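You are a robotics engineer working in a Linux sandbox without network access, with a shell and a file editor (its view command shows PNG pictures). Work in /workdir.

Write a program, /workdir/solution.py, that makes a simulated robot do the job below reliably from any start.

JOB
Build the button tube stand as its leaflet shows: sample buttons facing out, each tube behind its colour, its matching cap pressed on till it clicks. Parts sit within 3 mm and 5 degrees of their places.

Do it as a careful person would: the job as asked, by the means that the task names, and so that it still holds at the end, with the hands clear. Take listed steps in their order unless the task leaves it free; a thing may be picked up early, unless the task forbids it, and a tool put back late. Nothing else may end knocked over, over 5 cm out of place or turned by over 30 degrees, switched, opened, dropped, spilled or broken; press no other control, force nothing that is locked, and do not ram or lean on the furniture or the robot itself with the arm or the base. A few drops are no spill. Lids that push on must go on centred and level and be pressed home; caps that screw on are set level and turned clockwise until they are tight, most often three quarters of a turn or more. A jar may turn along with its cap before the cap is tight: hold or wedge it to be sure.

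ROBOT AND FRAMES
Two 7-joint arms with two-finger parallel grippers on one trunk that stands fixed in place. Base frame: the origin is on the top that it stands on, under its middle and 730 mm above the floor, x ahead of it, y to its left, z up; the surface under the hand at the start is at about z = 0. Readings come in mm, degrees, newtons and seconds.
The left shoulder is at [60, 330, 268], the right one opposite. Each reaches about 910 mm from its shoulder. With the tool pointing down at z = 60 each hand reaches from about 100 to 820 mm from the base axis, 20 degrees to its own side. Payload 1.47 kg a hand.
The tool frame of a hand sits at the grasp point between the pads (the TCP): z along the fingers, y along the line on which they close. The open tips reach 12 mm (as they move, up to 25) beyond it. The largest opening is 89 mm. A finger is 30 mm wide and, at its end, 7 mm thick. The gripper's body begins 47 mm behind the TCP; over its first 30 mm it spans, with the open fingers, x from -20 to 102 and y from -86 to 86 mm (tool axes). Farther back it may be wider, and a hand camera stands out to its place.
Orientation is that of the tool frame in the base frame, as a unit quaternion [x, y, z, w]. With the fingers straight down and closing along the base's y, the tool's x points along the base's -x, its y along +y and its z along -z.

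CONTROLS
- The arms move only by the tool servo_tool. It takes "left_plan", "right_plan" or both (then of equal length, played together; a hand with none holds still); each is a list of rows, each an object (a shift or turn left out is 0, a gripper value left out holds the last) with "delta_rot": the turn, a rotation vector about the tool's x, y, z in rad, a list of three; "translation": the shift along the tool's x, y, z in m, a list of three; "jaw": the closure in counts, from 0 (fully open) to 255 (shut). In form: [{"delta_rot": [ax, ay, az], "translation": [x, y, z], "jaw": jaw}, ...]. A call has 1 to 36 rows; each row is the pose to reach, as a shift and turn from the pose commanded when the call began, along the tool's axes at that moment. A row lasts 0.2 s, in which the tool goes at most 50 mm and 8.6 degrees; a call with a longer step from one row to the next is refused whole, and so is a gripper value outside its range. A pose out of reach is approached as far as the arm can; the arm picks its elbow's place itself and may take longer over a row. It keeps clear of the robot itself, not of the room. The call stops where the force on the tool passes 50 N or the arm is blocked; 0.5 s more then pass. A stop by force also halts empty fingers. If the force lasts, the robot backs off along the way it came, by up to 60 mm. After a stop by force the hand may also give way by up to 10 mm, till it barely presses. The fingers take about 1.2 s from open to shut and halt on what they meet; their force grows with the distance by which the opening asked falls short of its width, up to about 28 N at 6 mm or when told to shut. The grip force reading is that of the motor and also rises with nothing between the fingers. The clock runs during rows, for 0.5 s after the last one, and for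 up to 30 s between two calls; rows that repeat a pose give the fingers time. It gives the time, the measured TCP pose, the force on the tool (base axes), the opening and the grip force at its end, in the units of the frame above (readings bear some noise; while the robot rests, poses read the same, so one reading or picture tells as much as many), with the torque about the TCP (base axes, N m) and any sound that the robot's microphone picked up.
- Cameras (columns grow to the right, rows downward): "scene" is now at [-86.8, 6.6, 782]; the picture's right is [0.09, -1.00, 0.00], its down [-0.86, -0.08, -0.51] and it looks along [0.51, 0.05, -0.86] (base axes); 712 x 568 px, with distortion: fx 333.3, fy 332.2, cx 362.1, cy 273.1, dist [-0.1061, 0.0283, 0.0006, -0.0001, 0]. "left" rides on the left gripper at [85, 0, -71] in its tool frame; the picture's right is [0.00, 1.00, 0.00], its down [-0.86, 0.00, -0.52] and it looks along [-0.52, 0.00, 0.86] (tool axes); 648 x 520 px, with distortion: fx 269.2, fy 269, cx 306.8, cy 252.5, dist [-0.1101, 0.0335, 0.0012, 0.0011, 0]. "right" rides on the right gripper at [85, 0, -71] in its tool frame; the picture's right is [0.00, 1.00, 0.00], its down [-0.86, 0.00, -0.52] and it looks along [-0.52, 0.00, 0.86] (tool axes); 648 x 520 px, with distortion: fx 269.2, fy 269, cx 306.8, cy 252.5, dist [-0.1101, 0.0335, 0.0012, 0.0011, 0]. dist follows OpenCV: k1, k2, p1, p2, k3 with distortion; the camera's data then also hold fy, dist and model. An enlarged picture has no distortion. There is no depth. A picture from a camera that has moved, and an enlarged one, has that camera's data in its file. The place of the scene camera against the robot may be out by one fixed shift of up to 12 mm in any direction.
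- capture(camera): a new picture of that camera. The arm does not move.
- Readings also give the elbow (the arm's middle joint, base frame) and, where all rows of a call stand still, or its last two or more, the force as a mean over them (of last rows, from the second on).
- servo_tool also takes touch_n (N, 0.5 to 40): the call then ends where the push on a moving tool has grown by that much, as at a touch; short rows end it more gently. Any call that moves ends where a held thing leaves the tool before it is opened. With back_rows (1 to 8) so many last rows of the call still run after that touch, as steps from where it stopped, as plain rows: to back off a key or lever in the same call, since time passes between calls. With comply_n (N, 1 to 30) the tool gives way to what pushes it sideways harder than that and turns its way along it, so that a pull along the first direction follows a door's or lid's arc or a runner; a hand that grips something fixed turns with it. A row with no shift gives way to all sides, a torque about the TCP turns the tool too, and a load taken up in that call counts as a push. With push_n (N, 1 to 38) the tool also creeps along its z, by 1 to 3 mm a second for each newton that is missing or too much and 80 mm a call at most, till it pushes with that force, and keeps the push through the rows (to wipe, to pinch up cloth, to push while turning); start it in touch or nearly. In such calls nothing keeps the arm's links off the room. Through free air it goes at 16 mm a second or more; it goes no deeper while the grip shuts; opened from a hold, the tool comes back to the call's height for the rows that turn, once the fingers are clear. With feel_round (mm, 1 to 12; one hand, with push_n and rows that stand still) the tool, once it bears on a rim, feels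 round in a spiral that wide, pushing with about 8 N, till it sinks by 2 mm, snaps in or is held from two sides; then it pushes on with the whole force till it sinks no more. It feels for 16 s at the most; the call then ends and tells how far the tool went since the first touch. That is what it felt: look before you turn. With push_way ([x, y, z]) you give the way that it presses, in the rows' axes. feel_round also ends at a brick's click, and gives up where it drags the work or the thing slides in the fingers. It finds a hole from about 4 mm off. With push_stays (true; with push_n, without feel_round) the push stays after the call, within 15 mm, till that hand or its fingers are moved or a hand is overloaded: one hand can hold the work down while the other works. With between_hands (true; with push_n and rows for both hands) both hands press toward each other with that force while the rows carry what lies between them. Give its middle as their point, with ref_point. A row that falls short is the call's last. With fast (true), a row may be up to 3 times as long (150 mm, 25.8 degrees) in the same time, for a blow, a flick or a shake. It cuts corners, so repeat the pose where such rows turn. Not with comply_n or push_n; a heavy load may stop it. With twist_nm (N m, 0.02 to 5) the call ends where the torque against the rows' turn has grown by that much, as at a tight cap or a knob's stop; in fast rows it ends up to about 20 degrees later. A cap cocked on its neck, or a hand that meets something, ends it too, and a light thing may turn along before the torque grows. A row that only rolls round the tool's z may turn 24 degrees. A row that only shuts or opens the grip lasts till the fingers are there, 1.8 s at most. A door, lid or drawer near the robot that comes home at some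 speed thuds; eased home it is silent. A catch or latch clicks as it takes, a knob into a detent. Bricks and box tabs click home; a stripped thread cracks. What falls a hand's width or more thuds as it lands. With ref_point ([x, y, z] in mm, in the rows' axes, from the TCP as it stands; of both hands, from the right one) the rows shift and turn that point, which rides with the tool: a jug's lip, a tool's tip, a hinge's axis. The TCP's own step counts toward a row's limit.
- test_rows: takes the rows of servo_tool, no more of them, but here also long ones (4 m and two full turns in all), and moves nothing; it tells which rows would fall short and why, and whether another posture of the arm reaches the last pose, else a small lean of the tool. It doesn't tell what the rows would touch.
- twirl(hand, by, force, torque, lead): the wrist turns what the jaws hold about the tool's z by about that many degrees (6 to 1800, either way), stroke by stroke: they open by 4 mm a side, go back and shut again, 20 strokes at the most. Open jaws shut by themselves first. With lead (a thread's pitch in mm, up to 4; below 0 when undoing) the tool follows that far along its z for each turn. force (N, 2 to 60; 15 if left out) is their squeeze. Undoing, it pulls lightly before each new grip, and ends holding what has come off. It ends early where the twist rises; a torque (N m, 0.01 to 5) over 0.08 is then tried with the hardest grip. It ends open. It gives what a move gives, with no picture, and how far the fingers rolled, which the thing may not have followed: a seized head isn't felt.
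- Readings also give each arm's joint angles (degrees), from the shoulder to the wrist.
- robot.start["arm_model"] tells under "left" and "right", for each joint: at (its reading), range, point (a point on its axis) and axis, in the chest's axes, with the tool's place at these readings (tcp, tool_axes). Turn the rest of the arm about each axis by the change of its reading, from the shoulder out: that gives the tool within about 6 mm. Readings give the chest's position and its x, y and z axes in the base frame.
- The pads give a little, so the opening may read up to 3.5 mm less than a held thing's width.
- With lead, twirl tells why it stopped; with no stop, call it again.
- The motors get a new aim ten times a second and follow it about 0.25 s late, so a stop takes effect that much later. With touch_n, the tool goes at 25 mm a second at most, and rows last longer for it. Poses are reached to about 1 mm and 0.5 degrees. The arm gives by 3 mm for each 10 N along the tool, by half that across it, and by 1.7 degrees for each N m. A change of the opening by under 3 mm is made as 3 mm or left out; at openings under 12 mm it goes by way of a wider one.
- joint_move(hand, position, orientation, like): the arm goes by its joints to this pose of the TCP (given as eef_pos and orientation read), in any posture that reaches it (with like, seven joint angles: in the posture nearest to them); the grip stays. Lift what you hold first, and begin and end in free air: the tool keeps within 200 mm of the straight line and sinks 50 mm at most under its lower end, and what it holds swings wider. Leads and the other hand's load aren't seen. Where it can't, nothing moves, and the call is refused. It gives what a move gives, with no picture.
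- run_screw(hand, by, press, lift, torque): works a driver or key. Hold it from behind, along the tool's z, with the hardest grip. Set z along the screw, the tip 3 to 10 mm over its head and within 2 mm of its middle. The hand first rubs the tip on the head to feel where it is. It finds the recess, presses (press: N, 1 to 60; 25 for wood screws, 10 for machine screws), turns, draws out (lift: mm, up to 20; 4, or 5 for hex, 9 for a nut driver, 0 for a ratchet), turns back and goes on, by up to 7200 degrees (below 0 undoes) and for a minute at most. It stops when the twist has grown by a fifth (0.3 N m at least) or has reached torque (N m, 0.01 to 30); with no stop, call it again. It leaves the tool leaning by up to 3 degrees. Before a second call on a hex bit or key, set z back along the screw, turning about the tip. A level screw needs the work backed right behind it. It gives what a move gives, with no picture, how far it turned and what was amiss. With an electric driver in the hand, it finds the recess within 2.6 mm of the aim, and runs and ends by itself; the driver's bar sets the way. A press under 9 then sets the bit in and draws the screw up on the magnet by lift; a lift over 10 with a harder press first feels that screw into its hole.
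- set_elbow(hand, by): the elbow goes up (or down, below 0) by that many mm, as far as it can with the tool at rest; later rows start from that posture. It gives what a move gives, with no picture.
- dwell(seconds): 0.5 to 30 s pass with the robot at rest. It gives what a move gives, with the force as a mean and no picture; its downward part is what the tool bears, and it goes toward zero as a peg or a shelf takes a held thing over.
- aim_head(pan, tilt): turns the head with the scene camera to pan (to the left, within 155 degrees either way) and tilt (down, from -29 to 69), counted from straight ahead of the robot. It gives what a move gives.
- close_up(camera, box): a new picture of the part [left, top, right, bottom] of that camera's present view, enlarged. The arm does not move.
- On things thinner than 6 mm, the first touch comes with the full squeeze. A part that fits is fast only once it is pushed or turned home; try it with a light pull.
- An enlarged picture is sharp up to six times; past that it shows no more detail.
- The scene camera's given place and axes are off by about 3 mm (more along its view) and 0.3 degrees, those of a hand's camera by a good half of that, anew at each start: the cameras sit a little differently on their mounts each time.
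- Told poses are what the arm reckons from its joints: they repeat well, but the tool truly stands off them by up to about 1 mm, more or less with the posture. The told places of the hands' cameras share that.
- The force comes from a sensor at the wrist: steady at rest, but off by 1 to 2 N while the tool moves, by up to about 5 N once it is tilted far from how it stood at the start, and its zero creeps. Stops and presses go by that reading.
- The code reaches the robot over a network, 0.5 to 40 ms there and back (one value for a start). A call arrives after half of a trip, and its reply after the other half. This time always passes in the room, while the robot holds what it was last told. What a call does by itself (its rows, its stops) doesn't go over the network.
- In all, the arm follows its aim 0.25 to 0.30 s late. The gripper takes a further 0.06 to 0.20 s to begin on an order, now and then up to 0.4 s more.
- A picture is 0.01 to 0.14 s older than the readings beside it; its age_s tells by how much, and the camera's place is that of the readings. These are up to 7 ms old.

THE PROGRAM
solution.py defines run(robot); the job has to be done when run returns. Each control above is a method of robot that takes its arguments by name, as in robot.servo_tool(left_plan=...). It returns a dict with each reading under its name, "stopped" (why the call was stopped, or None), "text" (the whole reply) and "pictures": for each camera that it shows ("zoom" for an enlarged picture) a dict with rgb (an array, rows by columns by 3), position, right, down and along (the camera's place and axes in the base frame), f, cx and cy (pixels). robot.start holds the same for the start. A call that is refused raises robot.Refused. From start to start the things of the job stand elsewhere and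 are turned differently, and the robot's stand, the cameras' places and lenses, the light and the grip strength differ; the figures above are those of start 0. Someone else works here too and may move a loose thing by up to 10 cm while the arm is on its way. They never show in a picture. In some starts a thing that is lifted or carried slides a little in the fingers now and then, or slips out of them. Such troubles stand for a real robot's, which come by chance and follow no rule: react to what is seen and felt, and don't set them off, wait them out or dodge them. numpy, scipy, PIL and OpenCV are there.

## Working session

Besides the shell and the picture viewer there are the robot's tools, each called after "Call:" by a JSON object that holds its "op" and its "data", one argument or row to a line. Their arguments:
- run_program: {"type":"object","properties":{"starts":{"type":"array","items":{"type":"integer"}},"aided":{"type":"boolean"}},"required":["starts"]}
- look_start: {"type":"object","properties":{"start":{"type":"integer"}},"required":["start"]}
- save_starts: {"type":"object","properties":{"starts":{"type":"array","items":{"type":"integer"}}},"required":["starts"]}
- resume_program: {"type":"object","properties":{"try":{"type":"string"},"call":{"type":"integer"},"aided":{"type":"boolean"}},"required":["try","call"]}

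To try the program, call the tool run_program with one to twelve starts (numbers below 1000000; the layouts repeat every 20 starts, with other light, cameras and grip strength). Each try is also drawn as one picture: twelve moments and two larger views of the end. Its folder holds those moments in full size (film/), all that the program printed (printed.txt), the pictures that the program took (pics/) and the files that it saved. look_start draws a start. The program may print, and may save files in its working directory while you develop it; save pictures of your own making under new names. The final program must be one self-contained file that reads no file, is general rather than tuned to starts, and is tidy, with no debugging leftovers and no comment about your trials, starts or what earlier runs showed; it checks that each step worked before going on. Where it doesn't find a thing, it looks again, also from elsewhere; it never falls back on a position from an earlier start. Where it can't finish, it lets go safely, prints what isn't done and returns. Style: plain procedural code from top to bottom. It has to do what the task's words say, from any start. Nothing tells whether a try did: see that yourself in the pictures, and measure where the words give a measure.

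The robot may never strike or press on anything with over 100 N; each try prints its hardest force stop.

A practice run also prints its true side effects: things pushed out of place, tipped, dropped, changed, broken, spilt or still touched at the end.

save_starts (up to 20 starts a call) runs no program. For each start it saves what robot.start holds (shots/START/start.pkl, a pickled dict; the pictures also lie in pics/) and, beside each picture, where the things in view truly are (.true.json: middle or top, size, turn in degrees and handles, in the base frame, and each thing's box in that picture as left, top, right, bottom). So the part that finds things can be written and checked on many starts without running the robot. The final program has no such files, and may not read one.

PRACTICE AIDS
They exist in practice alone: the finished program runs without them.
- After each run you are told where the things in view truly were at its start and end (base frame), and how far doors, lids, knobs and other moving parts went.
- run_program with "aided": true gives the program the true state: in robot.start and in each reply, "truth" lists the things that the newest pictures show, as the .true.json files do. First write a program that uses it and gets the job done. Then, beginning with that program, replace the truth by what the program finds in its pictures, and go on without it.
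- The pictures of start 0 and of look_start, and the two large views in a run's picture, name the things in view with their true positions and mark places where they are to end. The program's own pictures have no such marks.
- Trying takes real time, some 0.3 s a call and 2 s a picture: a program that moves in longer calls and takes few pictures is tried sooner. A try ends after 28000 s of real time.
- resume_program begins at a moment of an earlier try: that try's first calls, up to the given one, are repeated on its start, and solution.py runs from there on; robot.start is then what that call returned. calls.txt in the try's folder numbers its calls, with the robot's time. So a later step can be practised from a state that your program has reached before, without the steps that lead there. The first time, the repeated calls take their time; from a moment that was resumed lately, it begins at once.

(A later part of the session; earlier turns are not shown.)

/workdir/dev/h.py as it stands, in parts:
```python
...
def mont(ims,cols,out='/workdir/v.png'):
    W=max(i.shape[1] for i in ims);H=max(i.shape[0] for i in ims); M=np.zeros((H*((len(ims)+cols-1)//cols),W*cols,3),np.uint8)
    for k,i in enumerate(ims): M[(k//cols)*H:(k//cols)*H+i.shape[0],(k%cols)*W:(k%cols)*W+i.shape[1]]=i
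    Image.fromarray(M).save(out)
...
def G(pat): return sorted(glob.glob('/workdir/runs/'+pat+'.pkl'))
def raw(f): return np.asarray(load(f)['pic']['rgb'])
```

```bash
cd /workdir && f(){ awk -v a="$2" -v b="$3" '{ if ($1+0>=a && $1 ~ /^[0-9]+$/) on=1; if ($1+0>b && $1 ~ /^[0-9]+$/) on=0; if (on) print }' runs/$1/log.txt | grep -v ' pic ' | sed 's/F \[[^]]*\]//; s/np.float64//g; s/the commanded pose is now the measured one//' | cut -c1-200; }; declare -f f > dev/f.sh; echo 22; grep -n -A3 "grip (" runs/025_start22/log.txt | sed 's/F \[[^]]*\]//; s/np.float64//g' | cut -c1-220 | sed -n 6,20p; echo 23; f 025_start23 43 72; echo 24;  f 025_start24 98 106
```

```text
22
158:   grip (False, (66.0), (0.1), (-32.1))
159-   REFUSED joint_move it found no way there; nothing moved
160-  114 l 226.2 servo at [ 268.8 -192.8  210.8] hd 3.2 ln 28.1  w 88.0 J [ 53  57  51  45 -43 119 -92]   
161-  115 l 227.5 servo at [ 268.8 -192.7  210.7] hd 3.2 ln 28.1  w 65.9 J [ 53  57  51  45 -43 119 -92]   
--
179:   grip (False, (66.0), (0.4), (-37.9))
180-   REFUSED joint_move it found no way there; nothing moved
181-  127 l 260.9 servo at [ 268.7 -193.3  210.5] hd 3.2 ln 28.4  w 88.0 J [ 54  57  50  43 -43 119 -92]   
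182-  128 l 262.2 servo at [ 268.8 -193.1  210.6] hd 3.1 ln 27.9  w 65.9 J [ 53  57  50  45 -43 118 -92]   
--
200:   grip (False, (66.0), (0.3), (-43.9))
201-   REFUSED joint_move it found no way there; nothing moved
202-  140 l 295.5 servo at [ 268.8 -193.1  210.8] hd 2.8 ln 28.2  w 88.0 J [ 54  58  51  43 -43 120 -93]   
203-  141 l 296.9 servo at [ 269.  -193.   211.1] hd 2.8 ln 28.2  w 65.9 J [ 54  58  51  43 -43 120 -93]   
--
23
  43 r 95.8 joint at [230.1 279.7 219.7] hd 269.8 ln 0.1  w 25.3 J [ 74  34   0  72   0  74 -16]   
  44 r 99.0 servo at [229.7 279.7 219.6] hd 269.8 ln 0.1  w 88.0 J [ 74  34   0  72   0  74 -16]   
  46 r 102.2 servo at [256.  244.6 220. ] hd 180.1 ln 0.3  w 88.0 J [ 83  28 -16  81   8  72  67]   
  48 r 105.2 servo at [230.1 209.9 220.4] hd 89.8 ln 0.0  w 88.0 J [ 98  21 -30  94  11  68 155]   
  50 r 111.4 joint at [ 299.9 -450.   330.1] hd 269.8 ln 0.3  w 88.0 J [ -27  -41    0  135    0   86 -117]   
   search end piece merit 0.52 (array([218.55, 194.39,  27.67]), array([65.46, -0.2 ,  0.2 ])) err [-0.45 -0.61 -1.33] yaw 0.20 tilt 65.5/65
   !! relocate end piece True
   !! found_in_seat end piece False
   grip (False, (66.0), (0.0), (-21.0))
   REFUSED joint_move it found no way there; nothing moved
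  52 r 123.4 servo at [223.2 184.8 212.7] hd 270.1 ln 23.2  w 88.0 J [-67 -57 106  67  38 108 -41]   
  53 r 124.8 servo at [223.2 184.8 212.7] hd 270.1 ln 23.2  w 65.9 J [-67 -57 106  67  38 108 -41]   
   !! pick end piece False
   !! take end piece False
  54 r 127.8 servo at [280.8   0.4 219.5] hd 180.3 ln 0.4  w 88.0 J [-36 -63  67 127  55  91  11]   
   track base sup 0.92 moved [-0.42 -0.69 -0.  ] no truth
  56 r 131.1 servo at [231.1 229.2 219. ] hd 270.1 ln 0.0  w 88.0 J [-56 -51 100  85  50  85 -46]   
  58 r 134.2 servo at [253.5 194.8 220.9] hd 179.9 ln 0.3  w 88.0 J [-52 -57  90  92  57  89  36]   
  60 r 137.3 servo at [229.5 159.3 220.7] hd 89.8 ln 0.2  w 88.0 J [-42 -50  88 103  50  83 127]   
  62 r 142.9 joint at [ 299.8 -450.   329.8] hd 270.0 ln 0.2  w 88.0 J [ -27  -42    0  135    0   86 -117]   
   search end piece merit 0.64 (array([218.65, 194.5 ,  27.33]), array([65.25, -0.47,  0.17])) err [-0.35 -0.5  -1.67] yaw 0.17 tilt 65.2/65
   !! relocate end piece True
   !! found_in_seat end piece False
   grip (False, (66.0), (0.0), (-27.0))
   REFUSED joint_move it found no way there; nothing moved
  64 r 154.4 servo at [223.1 184.5 213.2] hd 270.1 ln 23.0  w 88.0 J [-67 -57 106  67  38 108 -41]   
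  65 r 155.8 servo at [223.3 184.2 213.2] hd 270.1 ln 23.0  w 65.9 J [-66 -57 106  67  38 108 -41]   
   !! pick end piece False
   !! take end piece False
  66 r 157.6 joint at [372.2 -57.1 407.4] hd 265.4 ln 26.0  w 65.9 J [-52 -52  64  94  22 100 -71]  stopped (right hand): the force on the tool passed its limit at 50 N ( 
   REFUSED joint_move it found no way there; nothing moved
  67 l 160.4 servo at [282.1  47.  232.2] hd 170.2 ln 0.3  w 88.8 J [-34 -65  60 132  52  93  -4]   
  68 l 161.2 servo at [282.2  47.3 232.7] hd 170.1 ln 0.4  w 88.8 J [-34 -65  60 133  52  93  -5]   
   track base sup 0.95 moved [0.21 0.33 0.  ] no truth
  70 l 164.5 joint at [300.5 450.5 330. ] hd 90.0 ln 0.0  w 88.8 J [ -27  -41    0  135    0   86 -117]   
  71 r 165.5 joint at [368.2 -54.1 406.9] hd 265.5 ln 25.5  w 65.9 J [-51 -51  64  94  22 100 -70]  stopped (right hand): the arm was blocked; the commanded pose is now t 
  72 r 168.1 servo at [230.5 229.1 219.6] hd 270.1 ln 0.3  w 88.0 J [-55 -55  96  85  54  88 -48]   
24
  98 l 181.8 servo at [ 230.1 -209.9  220.5] hd 270.0 ln 0.1  w 88.4 J [ 96  21 -28  94  10  68 156]   
  100 l 187.9 joint at [300.3 450.1 330.3] hd 90.1 ln 0.2  w 88.4 J [ -27  -41    0  135    0   86 -117]   
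   search end piece merit 0.41 (array([ 205.7 , -191.49,   24.87]), array([  82.62,    2.2 , -172.2 ])) err [-0.3   1.51 -5.13] yaw 7.80 tilt 82.6/65
   !! relocate end piece True
   !! found_in_seat end piece False
   grip (False, (66.0), (4.7), (7.2))
   REFUSED joint_move it found no way there; nothing moved
  102 l 200.2 servo at [ 211.4 -181.2  210.5] hd 97.4 ln 7.1  w 88.4 J [-48 -48  98  93  42  86 -37]   
  103 l 201.4 servo at [ 211.4 -181.1  209.5] hd 97.4 ln 7.1  w 66.4 J [-48 -48  98  93  42  86 -37]   
   !! pick end piece False
   !! take end piece False
  104 l 203.4 joint at [390.5 186.6 392.6] hd 95.7 ln 14.8  w 66.4 J [-36 -44  43 117  19  86 -82]  stopped (left hand): the arm was blocked; the commanded pose is now th 
  105 r 207.5 joint at [280.7   0.3 219.4] hd 179.9 ln 0.3  w 88.7 J [ 54 -13   2 132   0  61  56]   
  106 r 208.2 servo at [280.6   0.5 220. ] hd 179.9 ln 0.2  w 88.7 J [ 54 -13   2 132   0  61  56]   
   track base sup 0.92 moved [-0.01 -0.07 -0.  ] no truth
```

```bash
cd /workdir && . dev/f.sh; awk '/== holed plate/{f=1} /== sample/{f=0} f' runs/025_start25/log.txt | grep -v ' pic ' | sed 's/F \[[^]]*\]//; s/np.float64//g; s/J \[[^]]*\]//' | cut -c1-170 | grep -A7 "grip (" | head -48; cd dev; cat > t48.py <<'E'
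from h import *
ims=[]
for s,pat in ((20,'end_piece_relocate_scene'),(21,'end_piece_relocate_scene'),(22,'end_piece_relocate_scene'),(23,'end_piece_relocate_scene'),(24,'end_piece_relocate_scene'),(27,'end_piece_relocate_scene')):
    F=G(f'025_start{s}/*{pat}'); f=F[{20:1,22:1,24:1}.get(s,0)]
    ims.append(cv2.resize(raw(f),(600,480)))
mont(ims,3)
E
python t48.py
```

```text
   grip (True, 57, (3.1), (8.7))
  187 l 392.9 joint at [378.1  48.  204.8] hd 90.1 ln 0.0  w 88.4    
  188 l 393.9 servo at [378.3  47.8 154.9] hd 90.1 ln 0.0  w 57.4    
  189 l 397.7 servo at [378.6  48.   73.9] hd 90.1 ln 0.0  w 57.4  {'touch_n': 6}  
   track holed plate sup 0.95 moved [0.18 0.11 0.03] err [-0.27  0.22  0.03] yaw -0.21 tilt 0.0/0
  191 l 398.7 servo at [378.6  48.1  73.8] hd 89.5 ln 0.2  w 57.4    
  192 l 400.8 servo at [379.2  48.5  46.5] hd 89.5 ln 0.2  w 57.4  {'touch_n': 6} stopped in row 1 (left hand): the force on the tool changed by as much 
  193 l 401.6 servo at [378.6  47.9  74. ] hd 89.6 ln 0.1  w 57.4    
--
   grip (True, 57, (2.3), (6.1))
  209 l 451.5 joint at [377.9  48.5 205.2] hd 269.9 ln 0.6  w 88.4    
  210 l 452.5 servo at [378.9  48.4 155. ] hd 269.9 ln 0.6  w 57.4    
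  211 l 456.3 servo at [377.8  48.8  73.3] hd 270.0 ln 0.6  w 57.4  {'touch_n': 6}  
   track holed plate sup 0.93 moved [0.18 0.19 0.11] err [-0.27  0.41 -0.32] yaw -0.20 tilt 0.5/0
  213 l 457.3 servo at [377.9  48.7  73.6] hd 270.0 ln 0.6  w 57.4    
  214 l 459.4 servo at [378.7  48.4  47. ] hd 269.9 ln 0.5  w 57.4  {'touch_n': 6} stopped in row 1 (left hand): the force on the tool changed by as much 
  215 l 460.1 servo at [378.2  48.7  73.3] hd 269.9 ln 0.7  w 57.4    
--
   grip (True, 57, (2.2), (1.8))
  231 l 510.9 joint at [378.3  49.  204.7] hd 90.0 ln 0.7  w 88.4    
  232 l 512.7 servo at [378.3  48.1 155.1] hd 90.0 ln 0.7  w 57.4    
  233 l 516.5 servo at [378.2  48.7  73.4] hd 90.0 ln 0.6  w 57.4  {'touch_n': 6}  
   track holed plate sup 0.90 moved [0.26 0.33 0.21] err [-0.15  0.51 -0.23] yaw -0.20 tilt 0.6/0
  235 l 517.5 servo at [378.3  48.6  73.7] hd 90.0 ln 0.7  w 57.4    
  236 l 519.6 servo at [379.2  48.4  47. ] hd 89.8 ln 0.5  w 57.7  {'touch_n': 6} stopped in row 1 (left hand): the force on the tool changed by as much 
  237 l 520.4 servo at [377.1  49.3  73.5] hd 89.8 ln 0.7  w 57.4    
--
   grip (True, 57, (2.5), (0.3))
  253 l 572.0 joint at [377.9  48.6 205.4] hd 269.8 ln 0.8  w 88.4    
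  254 l 572.9 servo at [378.6  48.6 155.6] hd 269.8 ln 0.7  w 57.4    
  255 l 576.7 servo at [377.5  48.6  73.3] hd 269.8 ln 0.7  w 57.4  {'touch_n': 6}  
   track holed plate sup 0.93 moved [0.28 0.17 0.14] err [-0.27  0.36 -0.07] yaw -0.19 tilt 0.6/0
  257 l 577.8 servo at [377.6  48.4  73.7] hd 269.8 ln 0.8  w 57.4    
  258 l 579.8 servo at [378.4  48.3  47. ] hd 269.8 ln 0.7  w 57.7  {'touch_n': 6} stopped in row 1 (left hand): the force on the tool changed by as much 
  259 l 580.6 servo at [378.2  49.2  73.8] hd 269.8 ln 0.7  w 57.4    
--
   grip (True, 57, (2.3), (-4.1))
  275 l 632.8 joint at [378.4 242.5 205.1] hd 359.9 ln 0.2  w 88.4    
  276 l 634.6 servo at [378.2 243.2 155.4] hd 359.9 ln 0.1  w 0.0    
  277 l 639.6 servo at [378.6 243.1  52.2] hd 359.9 ln 0.2  w 0.0  {'touch_n': 5} stopped in row 3 (left hand): the force on the tool changed by as much 
  278 l 641.6 servo at [378.  243.3 205.2] hd 359.9 ln 0.2  w 0.0    
  279 l 643.4 joint at [300.  450.2 330.7] hd 89.8 ln 0.2  w 0.0    
   !! lift_by_ends
   !! take holed plate False
--
   grip (True, 57, (2.3), (-4.2))
  293 l 690.9 joint at [378.4 242.8 205.3] hd 359.9 ln 0.2  w 88.1    
  294 l 692.7 servo at [378.4 243.5 154.6] hd 359.9 ln 0.2  w 0.0    
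```

View /workdir/v.png

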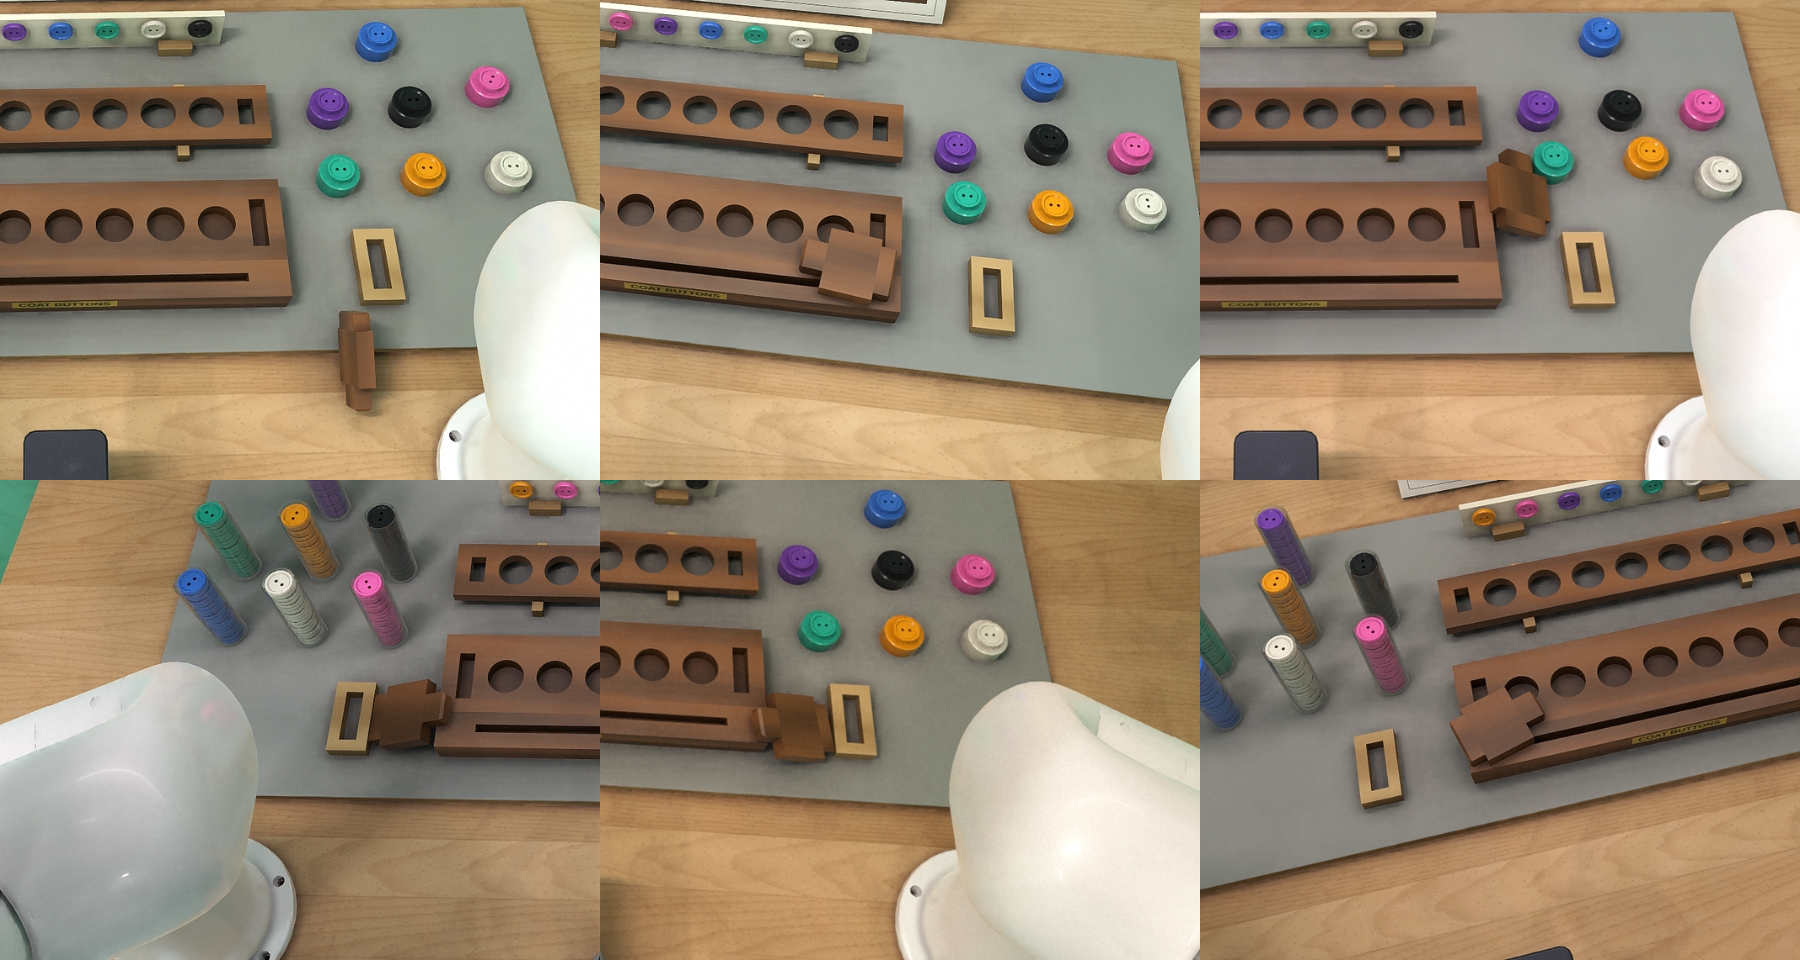

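```bash
cd /workdir; wc -l src/*; cat src/p0_head* src/p1_geom* src/p2_view*
```

```text
   59 src/p0_head.py
  181 src/p1_geom.py
  205 src/p2_view.py
  123 src/p3_find.py
  154 src/p4_move.py
  147 src/p5_look.py
  298 src/p6_pick.py
  130 src/p7_place.py
   64 src/p8_run.py
 1361 total
"""Builds the button tube stand as its leaflet shows.

Every part is found by matching a solid model of it to the camera pictures, taken
with a grip that is clear of its neighbours, measured again in the hand beside its
place, set in by touch and checked. Lengths are in mm, angles in degrees; a pose is
a 4 x 4 matrix in the base frame.
"""
from functools import lru_cache
from itertools import product
from types import SimpleNamespace

import cv2
import numpy as np
from scipy.ndimage import gaussian_filter1d
from scipy.optimize import linear_sum_assignment
from scipy.spatial.transform import Rotation

# The kit. A part's x points to the back of the stand, its y to the left, its z up.
COLOURS = ("blue", "purple", "pink", "orange", "black", "white", "teal")  # in the leaflet's order
HUES = {"blue": 218, "purple": 266, "pink": 326, "orange": 32, "teal": 165, "white": 65, "brown": 20}
MAT = 9.0  # height of the mat
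ROW = np.arange(-120.0, 121.0, 40.0)  # y of the wells, the holes and the sample buttons
ROUND, LONG = ("tube", "cap"), ("base", "plate", "strip")
SIZES = {"base": (100, 344, 24), "end": (52, 12, 71), "plate": (52, 344, 10),
         "strip": (6, 280, 44), "tube": (28, 28, 90), "cap": (33, 33, 20)}
RESTS = {"end": ((60, 32, 12), [0]), "plate": ((70, 10, 12), [-100, 100]),  # the blocks that hold a part at first:
         "strip": ((28, 30, 12), [-100, 100])}  # their size and their y

# How a part may rest, first as it is laid out: the axis and the angle of its turn, the height of its middle.
STANCES = {"base": [("x", 0, 21)], "end": [("x", 0, 44.5), ("x", 90, 15), ("y", 90, 35)],
           "plate": [("x", 0, 26), ("x", 0, 14), ("y", 90, 35)], "strip": [("x", 0, 31), ("y", 90, 13)],
           "tube": [("x", 0, 54), ("x", 90, 23)], "cap": [("x", 0, 19), ("x", 180, 20), ("x", 90, 25.5)]}
FOUND = {"base": 0.4, "end": 0.4, "plate": 0.4, "strip": 0.35, "tube": 0.3, "cap": 0.35}  # least merit in a search
SEEN = {"base": 0.5, "end": 0.6, "plate": 0.5, "strip": 0.5, "tube": 0.42, "cap": 0.5}  # least support from close by
HOME = {"end": 2.5, "plate": 2.5, "strip": 2.5, "tube": 3, "cap": 4.3}  # felt this near its seat, a part is down

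# How each part is handled: the grasp point on it, the headings of the hand over it, its width and
# the opening round it, how deep it goes into its seat, and from where the hand looks at that seat.
HANDLING = {
    "end": SimpleNamespace(point=(0, 0, 31), headings=(0, 180), width=12, opening=40, depth=13, aside=(-42, 0)),
    "plate": SimpleNamespace(point=(0, 0, 13), headings=(90, 270), width=52, opening=68, depth=19, aside=(70, 0)),
    "strip": SimpleNamespace(point=(-2.15, 0, 25), headings=(90, 270), width=10.3, opening=30, depth=14,
                             aside=(-22, 0)),
    "tube": SimpleNamespace(point=(0, 0, 46), headings=range(0, 360, 15), width=28, opening=42, depth=64,
                            aside=(0, 42)),
    "cap": SimpleNamespace(point=(0, 0, 16.5), headings=range(0, 360, 15), width=33, opening=44, depth=12,
                           aside=(0, 42)),
}

# The robot.
SIDE = {"left": 1, "right": -1}
OTHER = {"left": "right", "right": "left"}
CAMERA_PLACE = np.array([85.0, 0.0, -71.0])  # in the tool frame
CAMERA_AXES = np.array([[0, 1, 0], [-0.8559, 0, -0.5171], [-0.5171, 0, 0.8559]])
WORK_AREA = np.array([[110, -720], [600, 720]])  # two corners
ACROSS = (390, 130, -130, -390)  # where the hands look from to see the whole kit, to the left of its middle
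TRAVEL = 155.0  # an empty hand this high passes over the whole kit
HOVER = 35.0  # the last look at a part is from this far behind its grip


# ---------------------------------------------------------------- geometry

def spin(axis, degrees):
    return Rotation.from_rotvec(np.multiply.outer(degrees, np.eye(3)["xyz".index(axis)]), degrees=True).as_matrix()


def pose_at(position=(0, 0, 0), rotation=np.eye(3)):
    pose = np.eye(4)
    pose[:3, :3], pose[:3, 3] = rotation, position
    return pose


def shifted(pose, shift):
    return pose_at(pose[:3, 3] + shift, pose[:3, :3])


def at_height(pose, height):
    return shifted(pose, (0, 0, height - pose[2, 3]))


def gap(first, second):
    """The distance and the angle between two poses."""
    turn = Rotation.from_matrix(first[:3, :3].T @ second[:3, :3])
    return np.linalg.norm(first[:3, 3] - second[:3, 3]), np.degrees(turn.magnitude())


def level_axes(poses):
    """Upright axes whose y lies under the pose's y."""
    return spin("z", np.degrees(np.arctan2(-poses[..., 0, 1], poses[..., 1, 1])))


def carry_points(pose, points):
    return np.asarray(points, float) @ pose[:3, :3].T + pose[:3, 3]


def unit(vectors):
    return vectors / (np.linalg.norm(vectors, axis=-1, keepdims=True) + 1e-9)


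def lean(pose, up=1):
    """The angle by which a pose's z is off the vertical (up=-1: off straight down)."""
    return np.degrees(np.arccos(np.clip(up * pose[2, 2], -1, 1)))


def oblong(x, y, at=(0, 0)):
    return np.array([[1, 1], [-1, 1], [-1, -1], [1, -1]]) * [x / 2, y / 2] + at


def circle(diameter, corners, at=(0, 0)):
    angles = np.arange(corners) * 2 * np.pi / corners
    return np.c_[np.cos(angles), np.sin(angles)] * diameter / 2 + at


def spread_over(length, step):
    count = max(1, round(length / step))
    return (np.arange(count) + 0.5) * length / count


def prism(outline, low, high, step, frame=np.eye(4), hole=False):
    """A convex solid as its faces (normal, offset) and points on its edges.

    An edge point holds its place, its direction, the normals of its two faces and
    the way out of the solid. A hole has only its upper rim, with one face.
    """
    corners = np.c_[outline, np.zeros(len(outline))]
    runs = np.roll(corners, -1, 0) - corners
    up = np.array([0.0, 0.0, 1.0])
    sides = np.cross(unit(runs), up)
    edges = []
    for corner, run, side, before in zip(corners, runs, sides, np.roll(sides, 1, 0)):
        way = unit(run)
        for along in spread_over(np.linalg.norm(run), step):
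            point = corner + along * way
            if hole:
                edges.append([point + high * up, way, up, 0 * up, -side])
            else:
                edges.append([point + high * up, way, up, side, side + up])
                edges.append([point + low * up, way, -up, side, side - up])
        if not hole:
            edges += [[corner + (low + z) * up, up, before, side, before + side]
                      for z in spread_over(high - low, step)]
    edges = np.array(edges) @ frame[:3, :3].T
    edges[:, 0] += frame[:3, 3]
    normals = np.vstack([sides, up, -up]) @ frame[:3, :3].T
    offsets = np.r_[(sides * corners).sum(1), high, -low] + normals @ frame[:3, 3]
    return edges, None if hole else (normals, offsets)


def joined(pieces):
    return SimpleNamespace(edges=np.vstack([edges for edges, _ in pieces]),
                           solids=[solid for _, solid in pieces if solid])


@lru_cache(None)
def model(kind, fine=True):
    """The solid model of a part about its middle; the coarse one serves for searching."""
    x, y, z = SIZES[kind]
    step = (8 if kind in LONG else 2.5) * (1 if fine else 3)
    corners = 24 if fine else 8 if kind in LONG else 12
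    beneath = pose_at(rotation=spin("y", 180))

    def solid(outline, low, high, frame=np.eye(4)):
        return prism(outline, low, high, step, frame)

    def rim(outline, height, frame=np.eye(4)):
        return prism(outline, 0, height, step, frame, hole=True)

    if kind == "base":
        holes = [circle(29.6, corners, (12, at)) for at in ROW] + [oblong(6.7, 280.9, (-34, 0))]
        holes += [oblong(40.6, 12.6, (12, at)) for at in (-153, 153)]
        return joined([solid(oblong(x, y), -12, 12)] + [rim(hole, 12) for hole in holes])
    if kind == "plate":
        holes = [circle(29.6, corners, (0, at)) for at in ROW]
        holes += [oblong(24.6, 12.6, (0, at)) for at in (-153, 153)]
        rims = [rim(hole, 5, face) for hole in holes for face in (np.eye(4), beneath)]
        return joined([solid(oblong(x, y), -5, 5)] + rims)
    if kind == "end":
        return joined([solid(oblong(x, y), -23, 17), solid(oblong(40, y), -35.5, -23),
                       solid(oblong(24, y), 17, 33.5)])
    if kind == "strip":
        front = pose_at((0, 0, 5), spin("y", -90))
        buttons = [circle(20, corners, (0, at)) for at in ROW]
        return joined([solid(oblong(x, y), -22, 22)]
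                      + [solid(button, 3, 7, front) if fine else rim(button, 5, front) for button in buttons])
    if kind == "tube":
        glass = solid(circle(28, corners), -44, 45)[0], None
        details = [glass, rim(circle(15.6, corners), 43.2), rim(circle(18.2, corners), 44.2)]
        return joined([solid(circle(22.6, corners), -41, 44)] + details * fine)
    details = [solid(circle(21.4, corners), 7, 11), rim(circle(31, corners), 7), rim(circle(29, corners), 9.4, beneath)]
    return joined([solid(circle(33, corners), -9.4, 5.5)] + details * fine)


@lru_cache(None)
def outside(size, is_round=False):
    """Points all over a block or an upright cylinder."""
    x, y, z = (np.linspace(-length / 2, length / 2, int(length / 12) + 2) for length in size)
    ground = circle(size[0], 16) if is_round else list(product(x, y))
    return np.array([(*place, height) for place in ground for height in z])


def body(kind):
    return outside(SIZES[kind], kind in ROUND)


def tip_reach(opening):
    return np.interp(opening, [0, 26, 47, 68, 89], [24, 24, 22.8, 18.8, 11.7])


def hand_blocks(opening):
    """Blocks (x, y and z ranges in the tool frame) that hold the hand's side at +y."""
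    pad, tip = opening / 2, tip_reach(opening)
    return [((-15, 15), (pad, pad + 7), (tip - 18, tip)),
            ((-15, 15), (pad, pad + 12.5), (tip - 41, tip - 18)),
            ((-18, 18), (pad, pad + 17), (tip - 53, tip - 39)),
            ((-18, 18), (pad / 2, pad + 36), (-47, tip - 53)),
            ((-22, 22), (0, 86), (-77, -46)),
            ((0, 104), (0, 25), (-77, -46)),
            ((-45, 45), (0, 86), (-260, -77))]


def block_model(blocks, step):
    return joined([prism(oblong(np.ptp(x), np.ptp(y), (np.mean(x), side * np.mean(y))), *z, step)
                   for x, y, z in blocks for side in (1, -1)])


def moved_solids(shape, pose, grow=0.0):
    return [(normals @ pose[:3, :3].T, offsets + grow + normals @ pose[:3, :3].T @ pose[:3, 3])
            for normals, offsets in shape.solids]


def hidden(eye, points, solids):
    """Which points lie in or behind one of the solids, as seen from the eye."""
    result = np.zeros(len(points), bool)
    for normals, offsets in solids:
        speed = (points - eye) @ normals.T
        when = (offsets - normals @ eye) / np.where(speed == 0, 1e-9, speed)
        enter = np.where(speed < 0, when, 0).max(1)
        result |= enter < np.where(speed < 0, 1, np.minimum(when, 1)).min(1)
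    return result


# ---------------------------------------------------------------- pictures

def view_of(picture, tool=None, mount=CAMERA_PLACE, opening=0):
    """A picture with its camera; a hand's camera is placed from the tool's position."""
    u, _, v = np.linalg.svd(np.array([picture[key] for key in ("right", "down", "along")], float))
    view = SimpleNamespace(
        axes=u @ v, eye=np.array(picture["position"], float), tool=None, hand=[], looks={},
        focal=np.array([picture["f"], picture.get("fy", picture["f"])]),
        centre=np.array([picture["cx"], picture["cy"]]), lens=np.array(picture.get("dist", [0.0] * 5), float),
        rgb=cv2.GaussianBlur(np.asarray(picture["rgb"], np.float32), (0, 0), 0.8))
    rows, columns = view.rgb.shape[:2]
    grid = np.dstack(np.meshgrid(np.arange(1.5, columns, 4), np.arange(1.5, rows, 4)))
    view.rays = rays(view, grid.reshape(-1, 2))
    view.grid = grid.shape[:2]
    if tool is not None:
        view.tool = pose_at(tool[:3, 3], view.axes.T @ CAMERA_AXES)
        view.eye = carry_points(view.tool, mount)
        blocks = hand_blocks(opening)[:4] + [((-22, 38), (0, 86), (-77, -46))]
        view.hand = moved_solids(block_model(blocks, 50), view.tool, 1.0)
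    view.open = ~covered(view, view.hand)
    view.grey, view.on_mat = mat_colour(view)
    return view


def mat_colour(view):
    """The grey of the mat as it is lit round each pixel, and how much mat lies round it."""
    small = cv2.resize(view.rgb, view.grid[::-1], interpolation=cv2.INTER_AREA) + 1
    places = on_level(view, view.rays, MAT)[:, :2]
    mat = ((places > WORK_AREA[0]) & (places < WORK_AREA[1])).all(1).reshape(view.grid)
    mat &= cv2.resize(view.open.astype(np.uint8), view.grid[::-1]) > 0
    pale = mat & (np.ptp(small, axis=2) < 0.2 * small.max(2)) & (small.max(2) > 45)
    grey = np.median(small[pale], axis=0) if pale.sum() > 100 else np.full(3, 130.0)
    ratio = small / grey
    mat &= (np.ptp(ratio, axis=2) < 0.08 * ratio.max(2)) & (np.abs(np.log(ratio.mean(2))) < 0.35)
    sums = cv2.GaussianBlur(np.dstack([small * mat[..., None], mat]).astype(np.float32), (0, 0), 9)
    sums = cv2.resize(sums, view.rgb.shape[1::-1])
    return (sums[..., :3] + 0.02 * grey) / (sums[..., 3:] + 0.02), sums[..., 3]


def on_level(view, sights, heights):
    """Where lines of sight come down to those heights."""
    return view.eye + sights * ((heights - view.eye[2]) / np.minimum(sights[:, 2], -0.01))[:, None]


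def project(view, points):
    seen = (points - view.eye) @ view.axes.T
    flat = seen[..., :2] / np.maximum(seen[..., 2:], 1)
    if view.lens.any():
        k1, k2, p1, p2, k3 = view.lens
        square = np.minimum((flat * flat).sum(-1, keepdims=True), 9)
        sideways = 2 * (flat @ [p2, p1])[..., None]
        flat = flat * (1 + square * (k1 + square * (k2 + square * k3)) + sideways) + square * [p2, p1]
    return flat * view.focal + view.centre


def rays(view, pixels):
    lens = np.array([[view.focal[0], 0, view.centre[0]], [0, view.focal[1], view.centre[1]], [0, 0, 1]])
    flat = cv2.undistortPointsIter(pixels[:, None].astype(float), lens, view.lens, None, None, (1, 12, 0))[:, 0]
    return unit(np.c_[flat, np.ones(len(flat))] @ view.axes)


def covered(view, solids):
    """The pixels that show one of the solids."""
    mask = hidden(view.eye, view.eye + 2000 * view.rays, solids).reshape(view.grid)
    return cv2.resize(mask.astype(np.float32), view.rgb.shape[1::-1]) > 0.3


def pixels_of(view, points):
    """Row and column of each point, and whether the picture shows that place."""
    column, row = np.moveaxis(np.rint(project(view, points)), -1, 0)
    rows, columns = view.open.shape
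    at = np.clip(row, 0, rows - 1).astype(int), np.clip(column, 0, columns - 1).astype(int)
    return at, (row == at[0]) & (column == at[1]) & view.open[at]


def ramp(value, zero, one):
    return np.clip((value - zero) / (one - zero), 0, 1)


def likeness(view, colour):
    """How much each pixel looks like that colour (0 to 1), judged against the grey mat."""
    if colour not in view.looks:
        hue, strength, light = cv2.split(cv2.cvtColor((view.rgb / view.grey).astype(np.float32), cv2.COLOR_RGB2HSV))
        off = np.abs((hue - HUES.get(colour, 0) + 180) % 360 - 180)
        if colour == "white":
            ivory = ramp(off, 55, 35) * ramp(strength, 0.025, 0.06) * ramp(light, 0.55, 0.8)
            like = np.maximum(0.8 * ivory, ramp(light, 1.1, 1.4)) * ramp(strength, 0.22, 0.14)
        elif colour == "black":
            like = ramp(light, 0.9, 0.55) * ramp(strength * light, 0.2, 0.12)
        elif colour == "brown":
            like = ramp(off, 22, 12) * ramp(strength, 0.15, 0.28) * ramp(light, 1.7, 1.2)
        elif colour == "orange":
            like = ramp(off, 16, 8) * ramp(strength, 0.3, 0.58) * ramp(light, 0.45, 0.8)
        else:
            like = ramp(off, 30, 18) * ramp(strength, 0.1, 0.28) * ramp(light, 0.15, 0.3)
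        view.looks[colour] = like
    return view.looks[colour]


# ---------------------------------------------------------------- matching models to pictures

def outline_score(shape, poses, view, like, reach):
    """For each pose: is the part's colour just inside its outline, and another just outside? (like < 0: unknown)"""
    point, way, first, second, out = np.moveaxis(shape.edges, 1, 0)
    eyes = np.einsum("nji,nj->ni", poses[:, :3, :3], view.eye - poses[:, :3, 3])
    pose, edge = np.nonzero((eyes @ first.T > (first * point).sum(1)) != (eyes @ second.T > (second * point).sum(1)))
    across = unit(np.cross(way[edge], point[edge] - eyes[pose]))
    across *= reach * np.sign(np.einsum("ni,ni->n", across, out[edge]))[:, None]
    turns = poses[pose, :3, :3]
    places = np.einsum("nij,nj->ni", turns, point[edge]) + poses[pose, :3, 3]
    across = np.einsum("nij,nj->ni", turns, across)
    (inner, inner_seen), (outer, outer_seen) = pixels_of(view, places - across), pixels_of(view, places + across)
    inside, outside = view.rgb[inner], view.rgb[outer]
    contrast = ramp(np.abs(inside - outside).sum(1) / (inside + outside + 10).sum(1), 0.02, 0.14)
    seen = inner_seen & outer_seen & (like[inner] >= 0)
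    merit = like[inner] * (0.2 + 0.8 * contrast) * (1 - 0.3 * np.maximum(like[outer], 0))
    return np.array([np.bincount(pose, merit * seen, len(poses)), np.bincount(pose, 0.4 + 0.6 * seen, len(poses))])


def jostled(poses, slack, dice, axes=None):
    """The poses, shifted along and turned about some of the axes (else their level ones) by about slack."""
    axes = level_axes(poses) if axes is None else axes
    noise = dice.normal(size=(len(poses), 6)) * slack * (dice.random((len(poses), 6)) < 0.6)
    shifts, turns = (axes @ noise[:, :3, None])[..., 0], (axes @ noise[:, 3:, None])[..., 0]
    result = poses.copy()
    result[:, :3, 3] += shifts
    result[:, :3, :3] = Rotation.from_rotvec(turns, degrees=True).as_matrix() @ poses[:, :3, :3]
    return result


def scores_of(kind, poses, views, likes, reach=1.5):
    total, count = np.hstack([sum(outline_score(model(kind, False), batch, *both, reach) for both in zip(views, likes))
                              for batch in np.split(poses, range(500, len(poses), 500))])
    return total / count


def best_match(kind, guesses, views, likes, slack, axes=None):
    """Breeds the guessed poses toward the one that fits the pictures best: (pose, score)."""
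    dice = np.random.default_rng(0)
    poses = guesses
    for reach, scale in ((4, 1), (4, 1), (3, 1), (3, 0.7), (3, 0.5), (2.5, 0.3), (2, 0.2), (1.5, 0.1), (1.5, 0)):
        scores = scores_of(kind, poses, views, likes, reach)
        poses = poses[np.argsort(-scores)[:max(8, int(50 * scale))]]
        young = jostled(np.repeat(poses, 400 // len(poses), 0), np.multiply(slack, scale), dice, axes)
        poses = np.concatenate([poses, young])
    return poses[0], scores.max()


def edge_offsets(shape, pose, view, others, reach):
    """Visible edge points, the way across each, how far off the picture's edge lies, its clearness and blur."""
    point, way, first, second, _ = np.moveaxis(shape.edges @ pose[:3, :3].T, 1, 0)
    point = point + pose[:3, 3]
    sight = unit(view.eye - point)
    faces = [(normal * sight).sum(1) > 0 for normal in (first, second)]
    keep = np.where((first * second).sum(1) > 0.8, faces[0] != faces[1], faces[0] | faces[1])
    keep &= ~hidden(view.eye, point, moved_solids(shape, pose, -0.2) + others)
    point, across = point[keep], unit(np.cross(way, sight))[keep]
    pixel = np.linalg.norm(point - view.eye, axis=1) / view.focal[0]
    steps = np.linspace(-1, 1, 31)
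    span = np.maximum(reach, 3 * pixel)
    track = project(view, point[:, None] + (span[:, None] * steps)[..., None] * across[:, None]).astype(np.float32)
    keep = ((track > 1) & (track < np.subtract(view.rgb.shape[1::-1], 2))).all((1, 2))
    if not keep.any():
        return point[keep], across[keep], span[keep], span[keep], span[keep]
    point, across, pixel, span, track = point[keep], across[keep], pixel[keep], span[keep], track[keep]
    colours = cv2.remap(view.rgb, track, None, cv2.INTER_CUBIC)
    slope = np.linalg.norm(gaussian_filter1d(colours, 1.2, axis=1, order=1, mode="nearest"), axis=2)
    slope *= (15 * pixel / span / (colours.mean((1, 2)) + 15))[:, None]
    peaks = (slope[:, 1:-1] > slope[:, :-2]) & (slope[:, 1:-1] >= slope[:, 2:])
    merit = peaks * np.sqrt(slope[:, 1:-1]) * np.exp(-1.5 * steps[1:-1] ** 2)
    best, index = merit.argmax(1) + 1, np.arange(len(point))
    before, top, after = (slope[index, best + k] for k in (-1, 0, 1))
    offset = span * (steps[best] + np.clip((before - after) / np.minimum(before - 2 * top + after, -1e-9), -1, 1) / 30)
    return point, across, offset, peaks.any(1) * ramp(top, 0.015, 0.08), 0.3 + pixel


def edges_in(shape, pose, views, others, reach):
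    found = [edge_offsets(shape, pose, view, others + view.hand, reach) for view in views]
    return [np.concatenate(column) for column in zip(*found)]


def support(shape, pose, views, others, normal=(0, 0, 0)):
    """The share of a model's edges that the pictures bear out; with a normal, of those that place it in that plane."""
    _, across, offset, clear, blur = edges_in(shape, pose, views, others, 1.5)
    weight = 1.1 - (across @ normal) ** 2
    return (weight * clear * np.exp(-(offset / blur / 0.7) ** 2)).sum() / (weight.sum() + 3)


def fit(shape, pose, views, others, slack, axes=np.eye(3), prior=None, reaches=(2.5, 1.8, 1.2, 0.8, 0.8)):
    """Moves a model onto the edges in the pictures, held to the prior by slack."""
    prior = pose if prior is None else prior
    both = np.kron(np.eye(2), axes)
    pull = both @ np.diag((np.maximum(slack, 1e-3) * np.repeat([1, np.pi / 180], 3)) ** -2.0) @ both.T
    for reach in reaches:
        point, across, offset, clear, blur = edges_in(shape, pose, views, others, reach)
        slopes = np.c_[across, np.cross(point - pose[:3, 3], across)]
        back = np.r_[prior[:3, 3] - pose[:3, 3], Rotation.from_matrix(prior[:3, :3] @ pose[:3, :3].T).as_rotvec()]
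        change = np.zeros(6)
        for tolerance in (reach, reach / 2, reach / 4, reach / 4):
            trust = slopes.T * clear / blur ** 2 / (1 + ((offset - slopes @ change) / tolerance) ** 2) / 4
            change = np.linalg.solve(trust @ slopes + pull, trust @ offset + pull @ back)
        pose = pose_at(pose[:3, 3] + change[:3], Rotation.from_rotvec(change[3:]).as_matrix() @ pose[:3, :3])
    return pose
```

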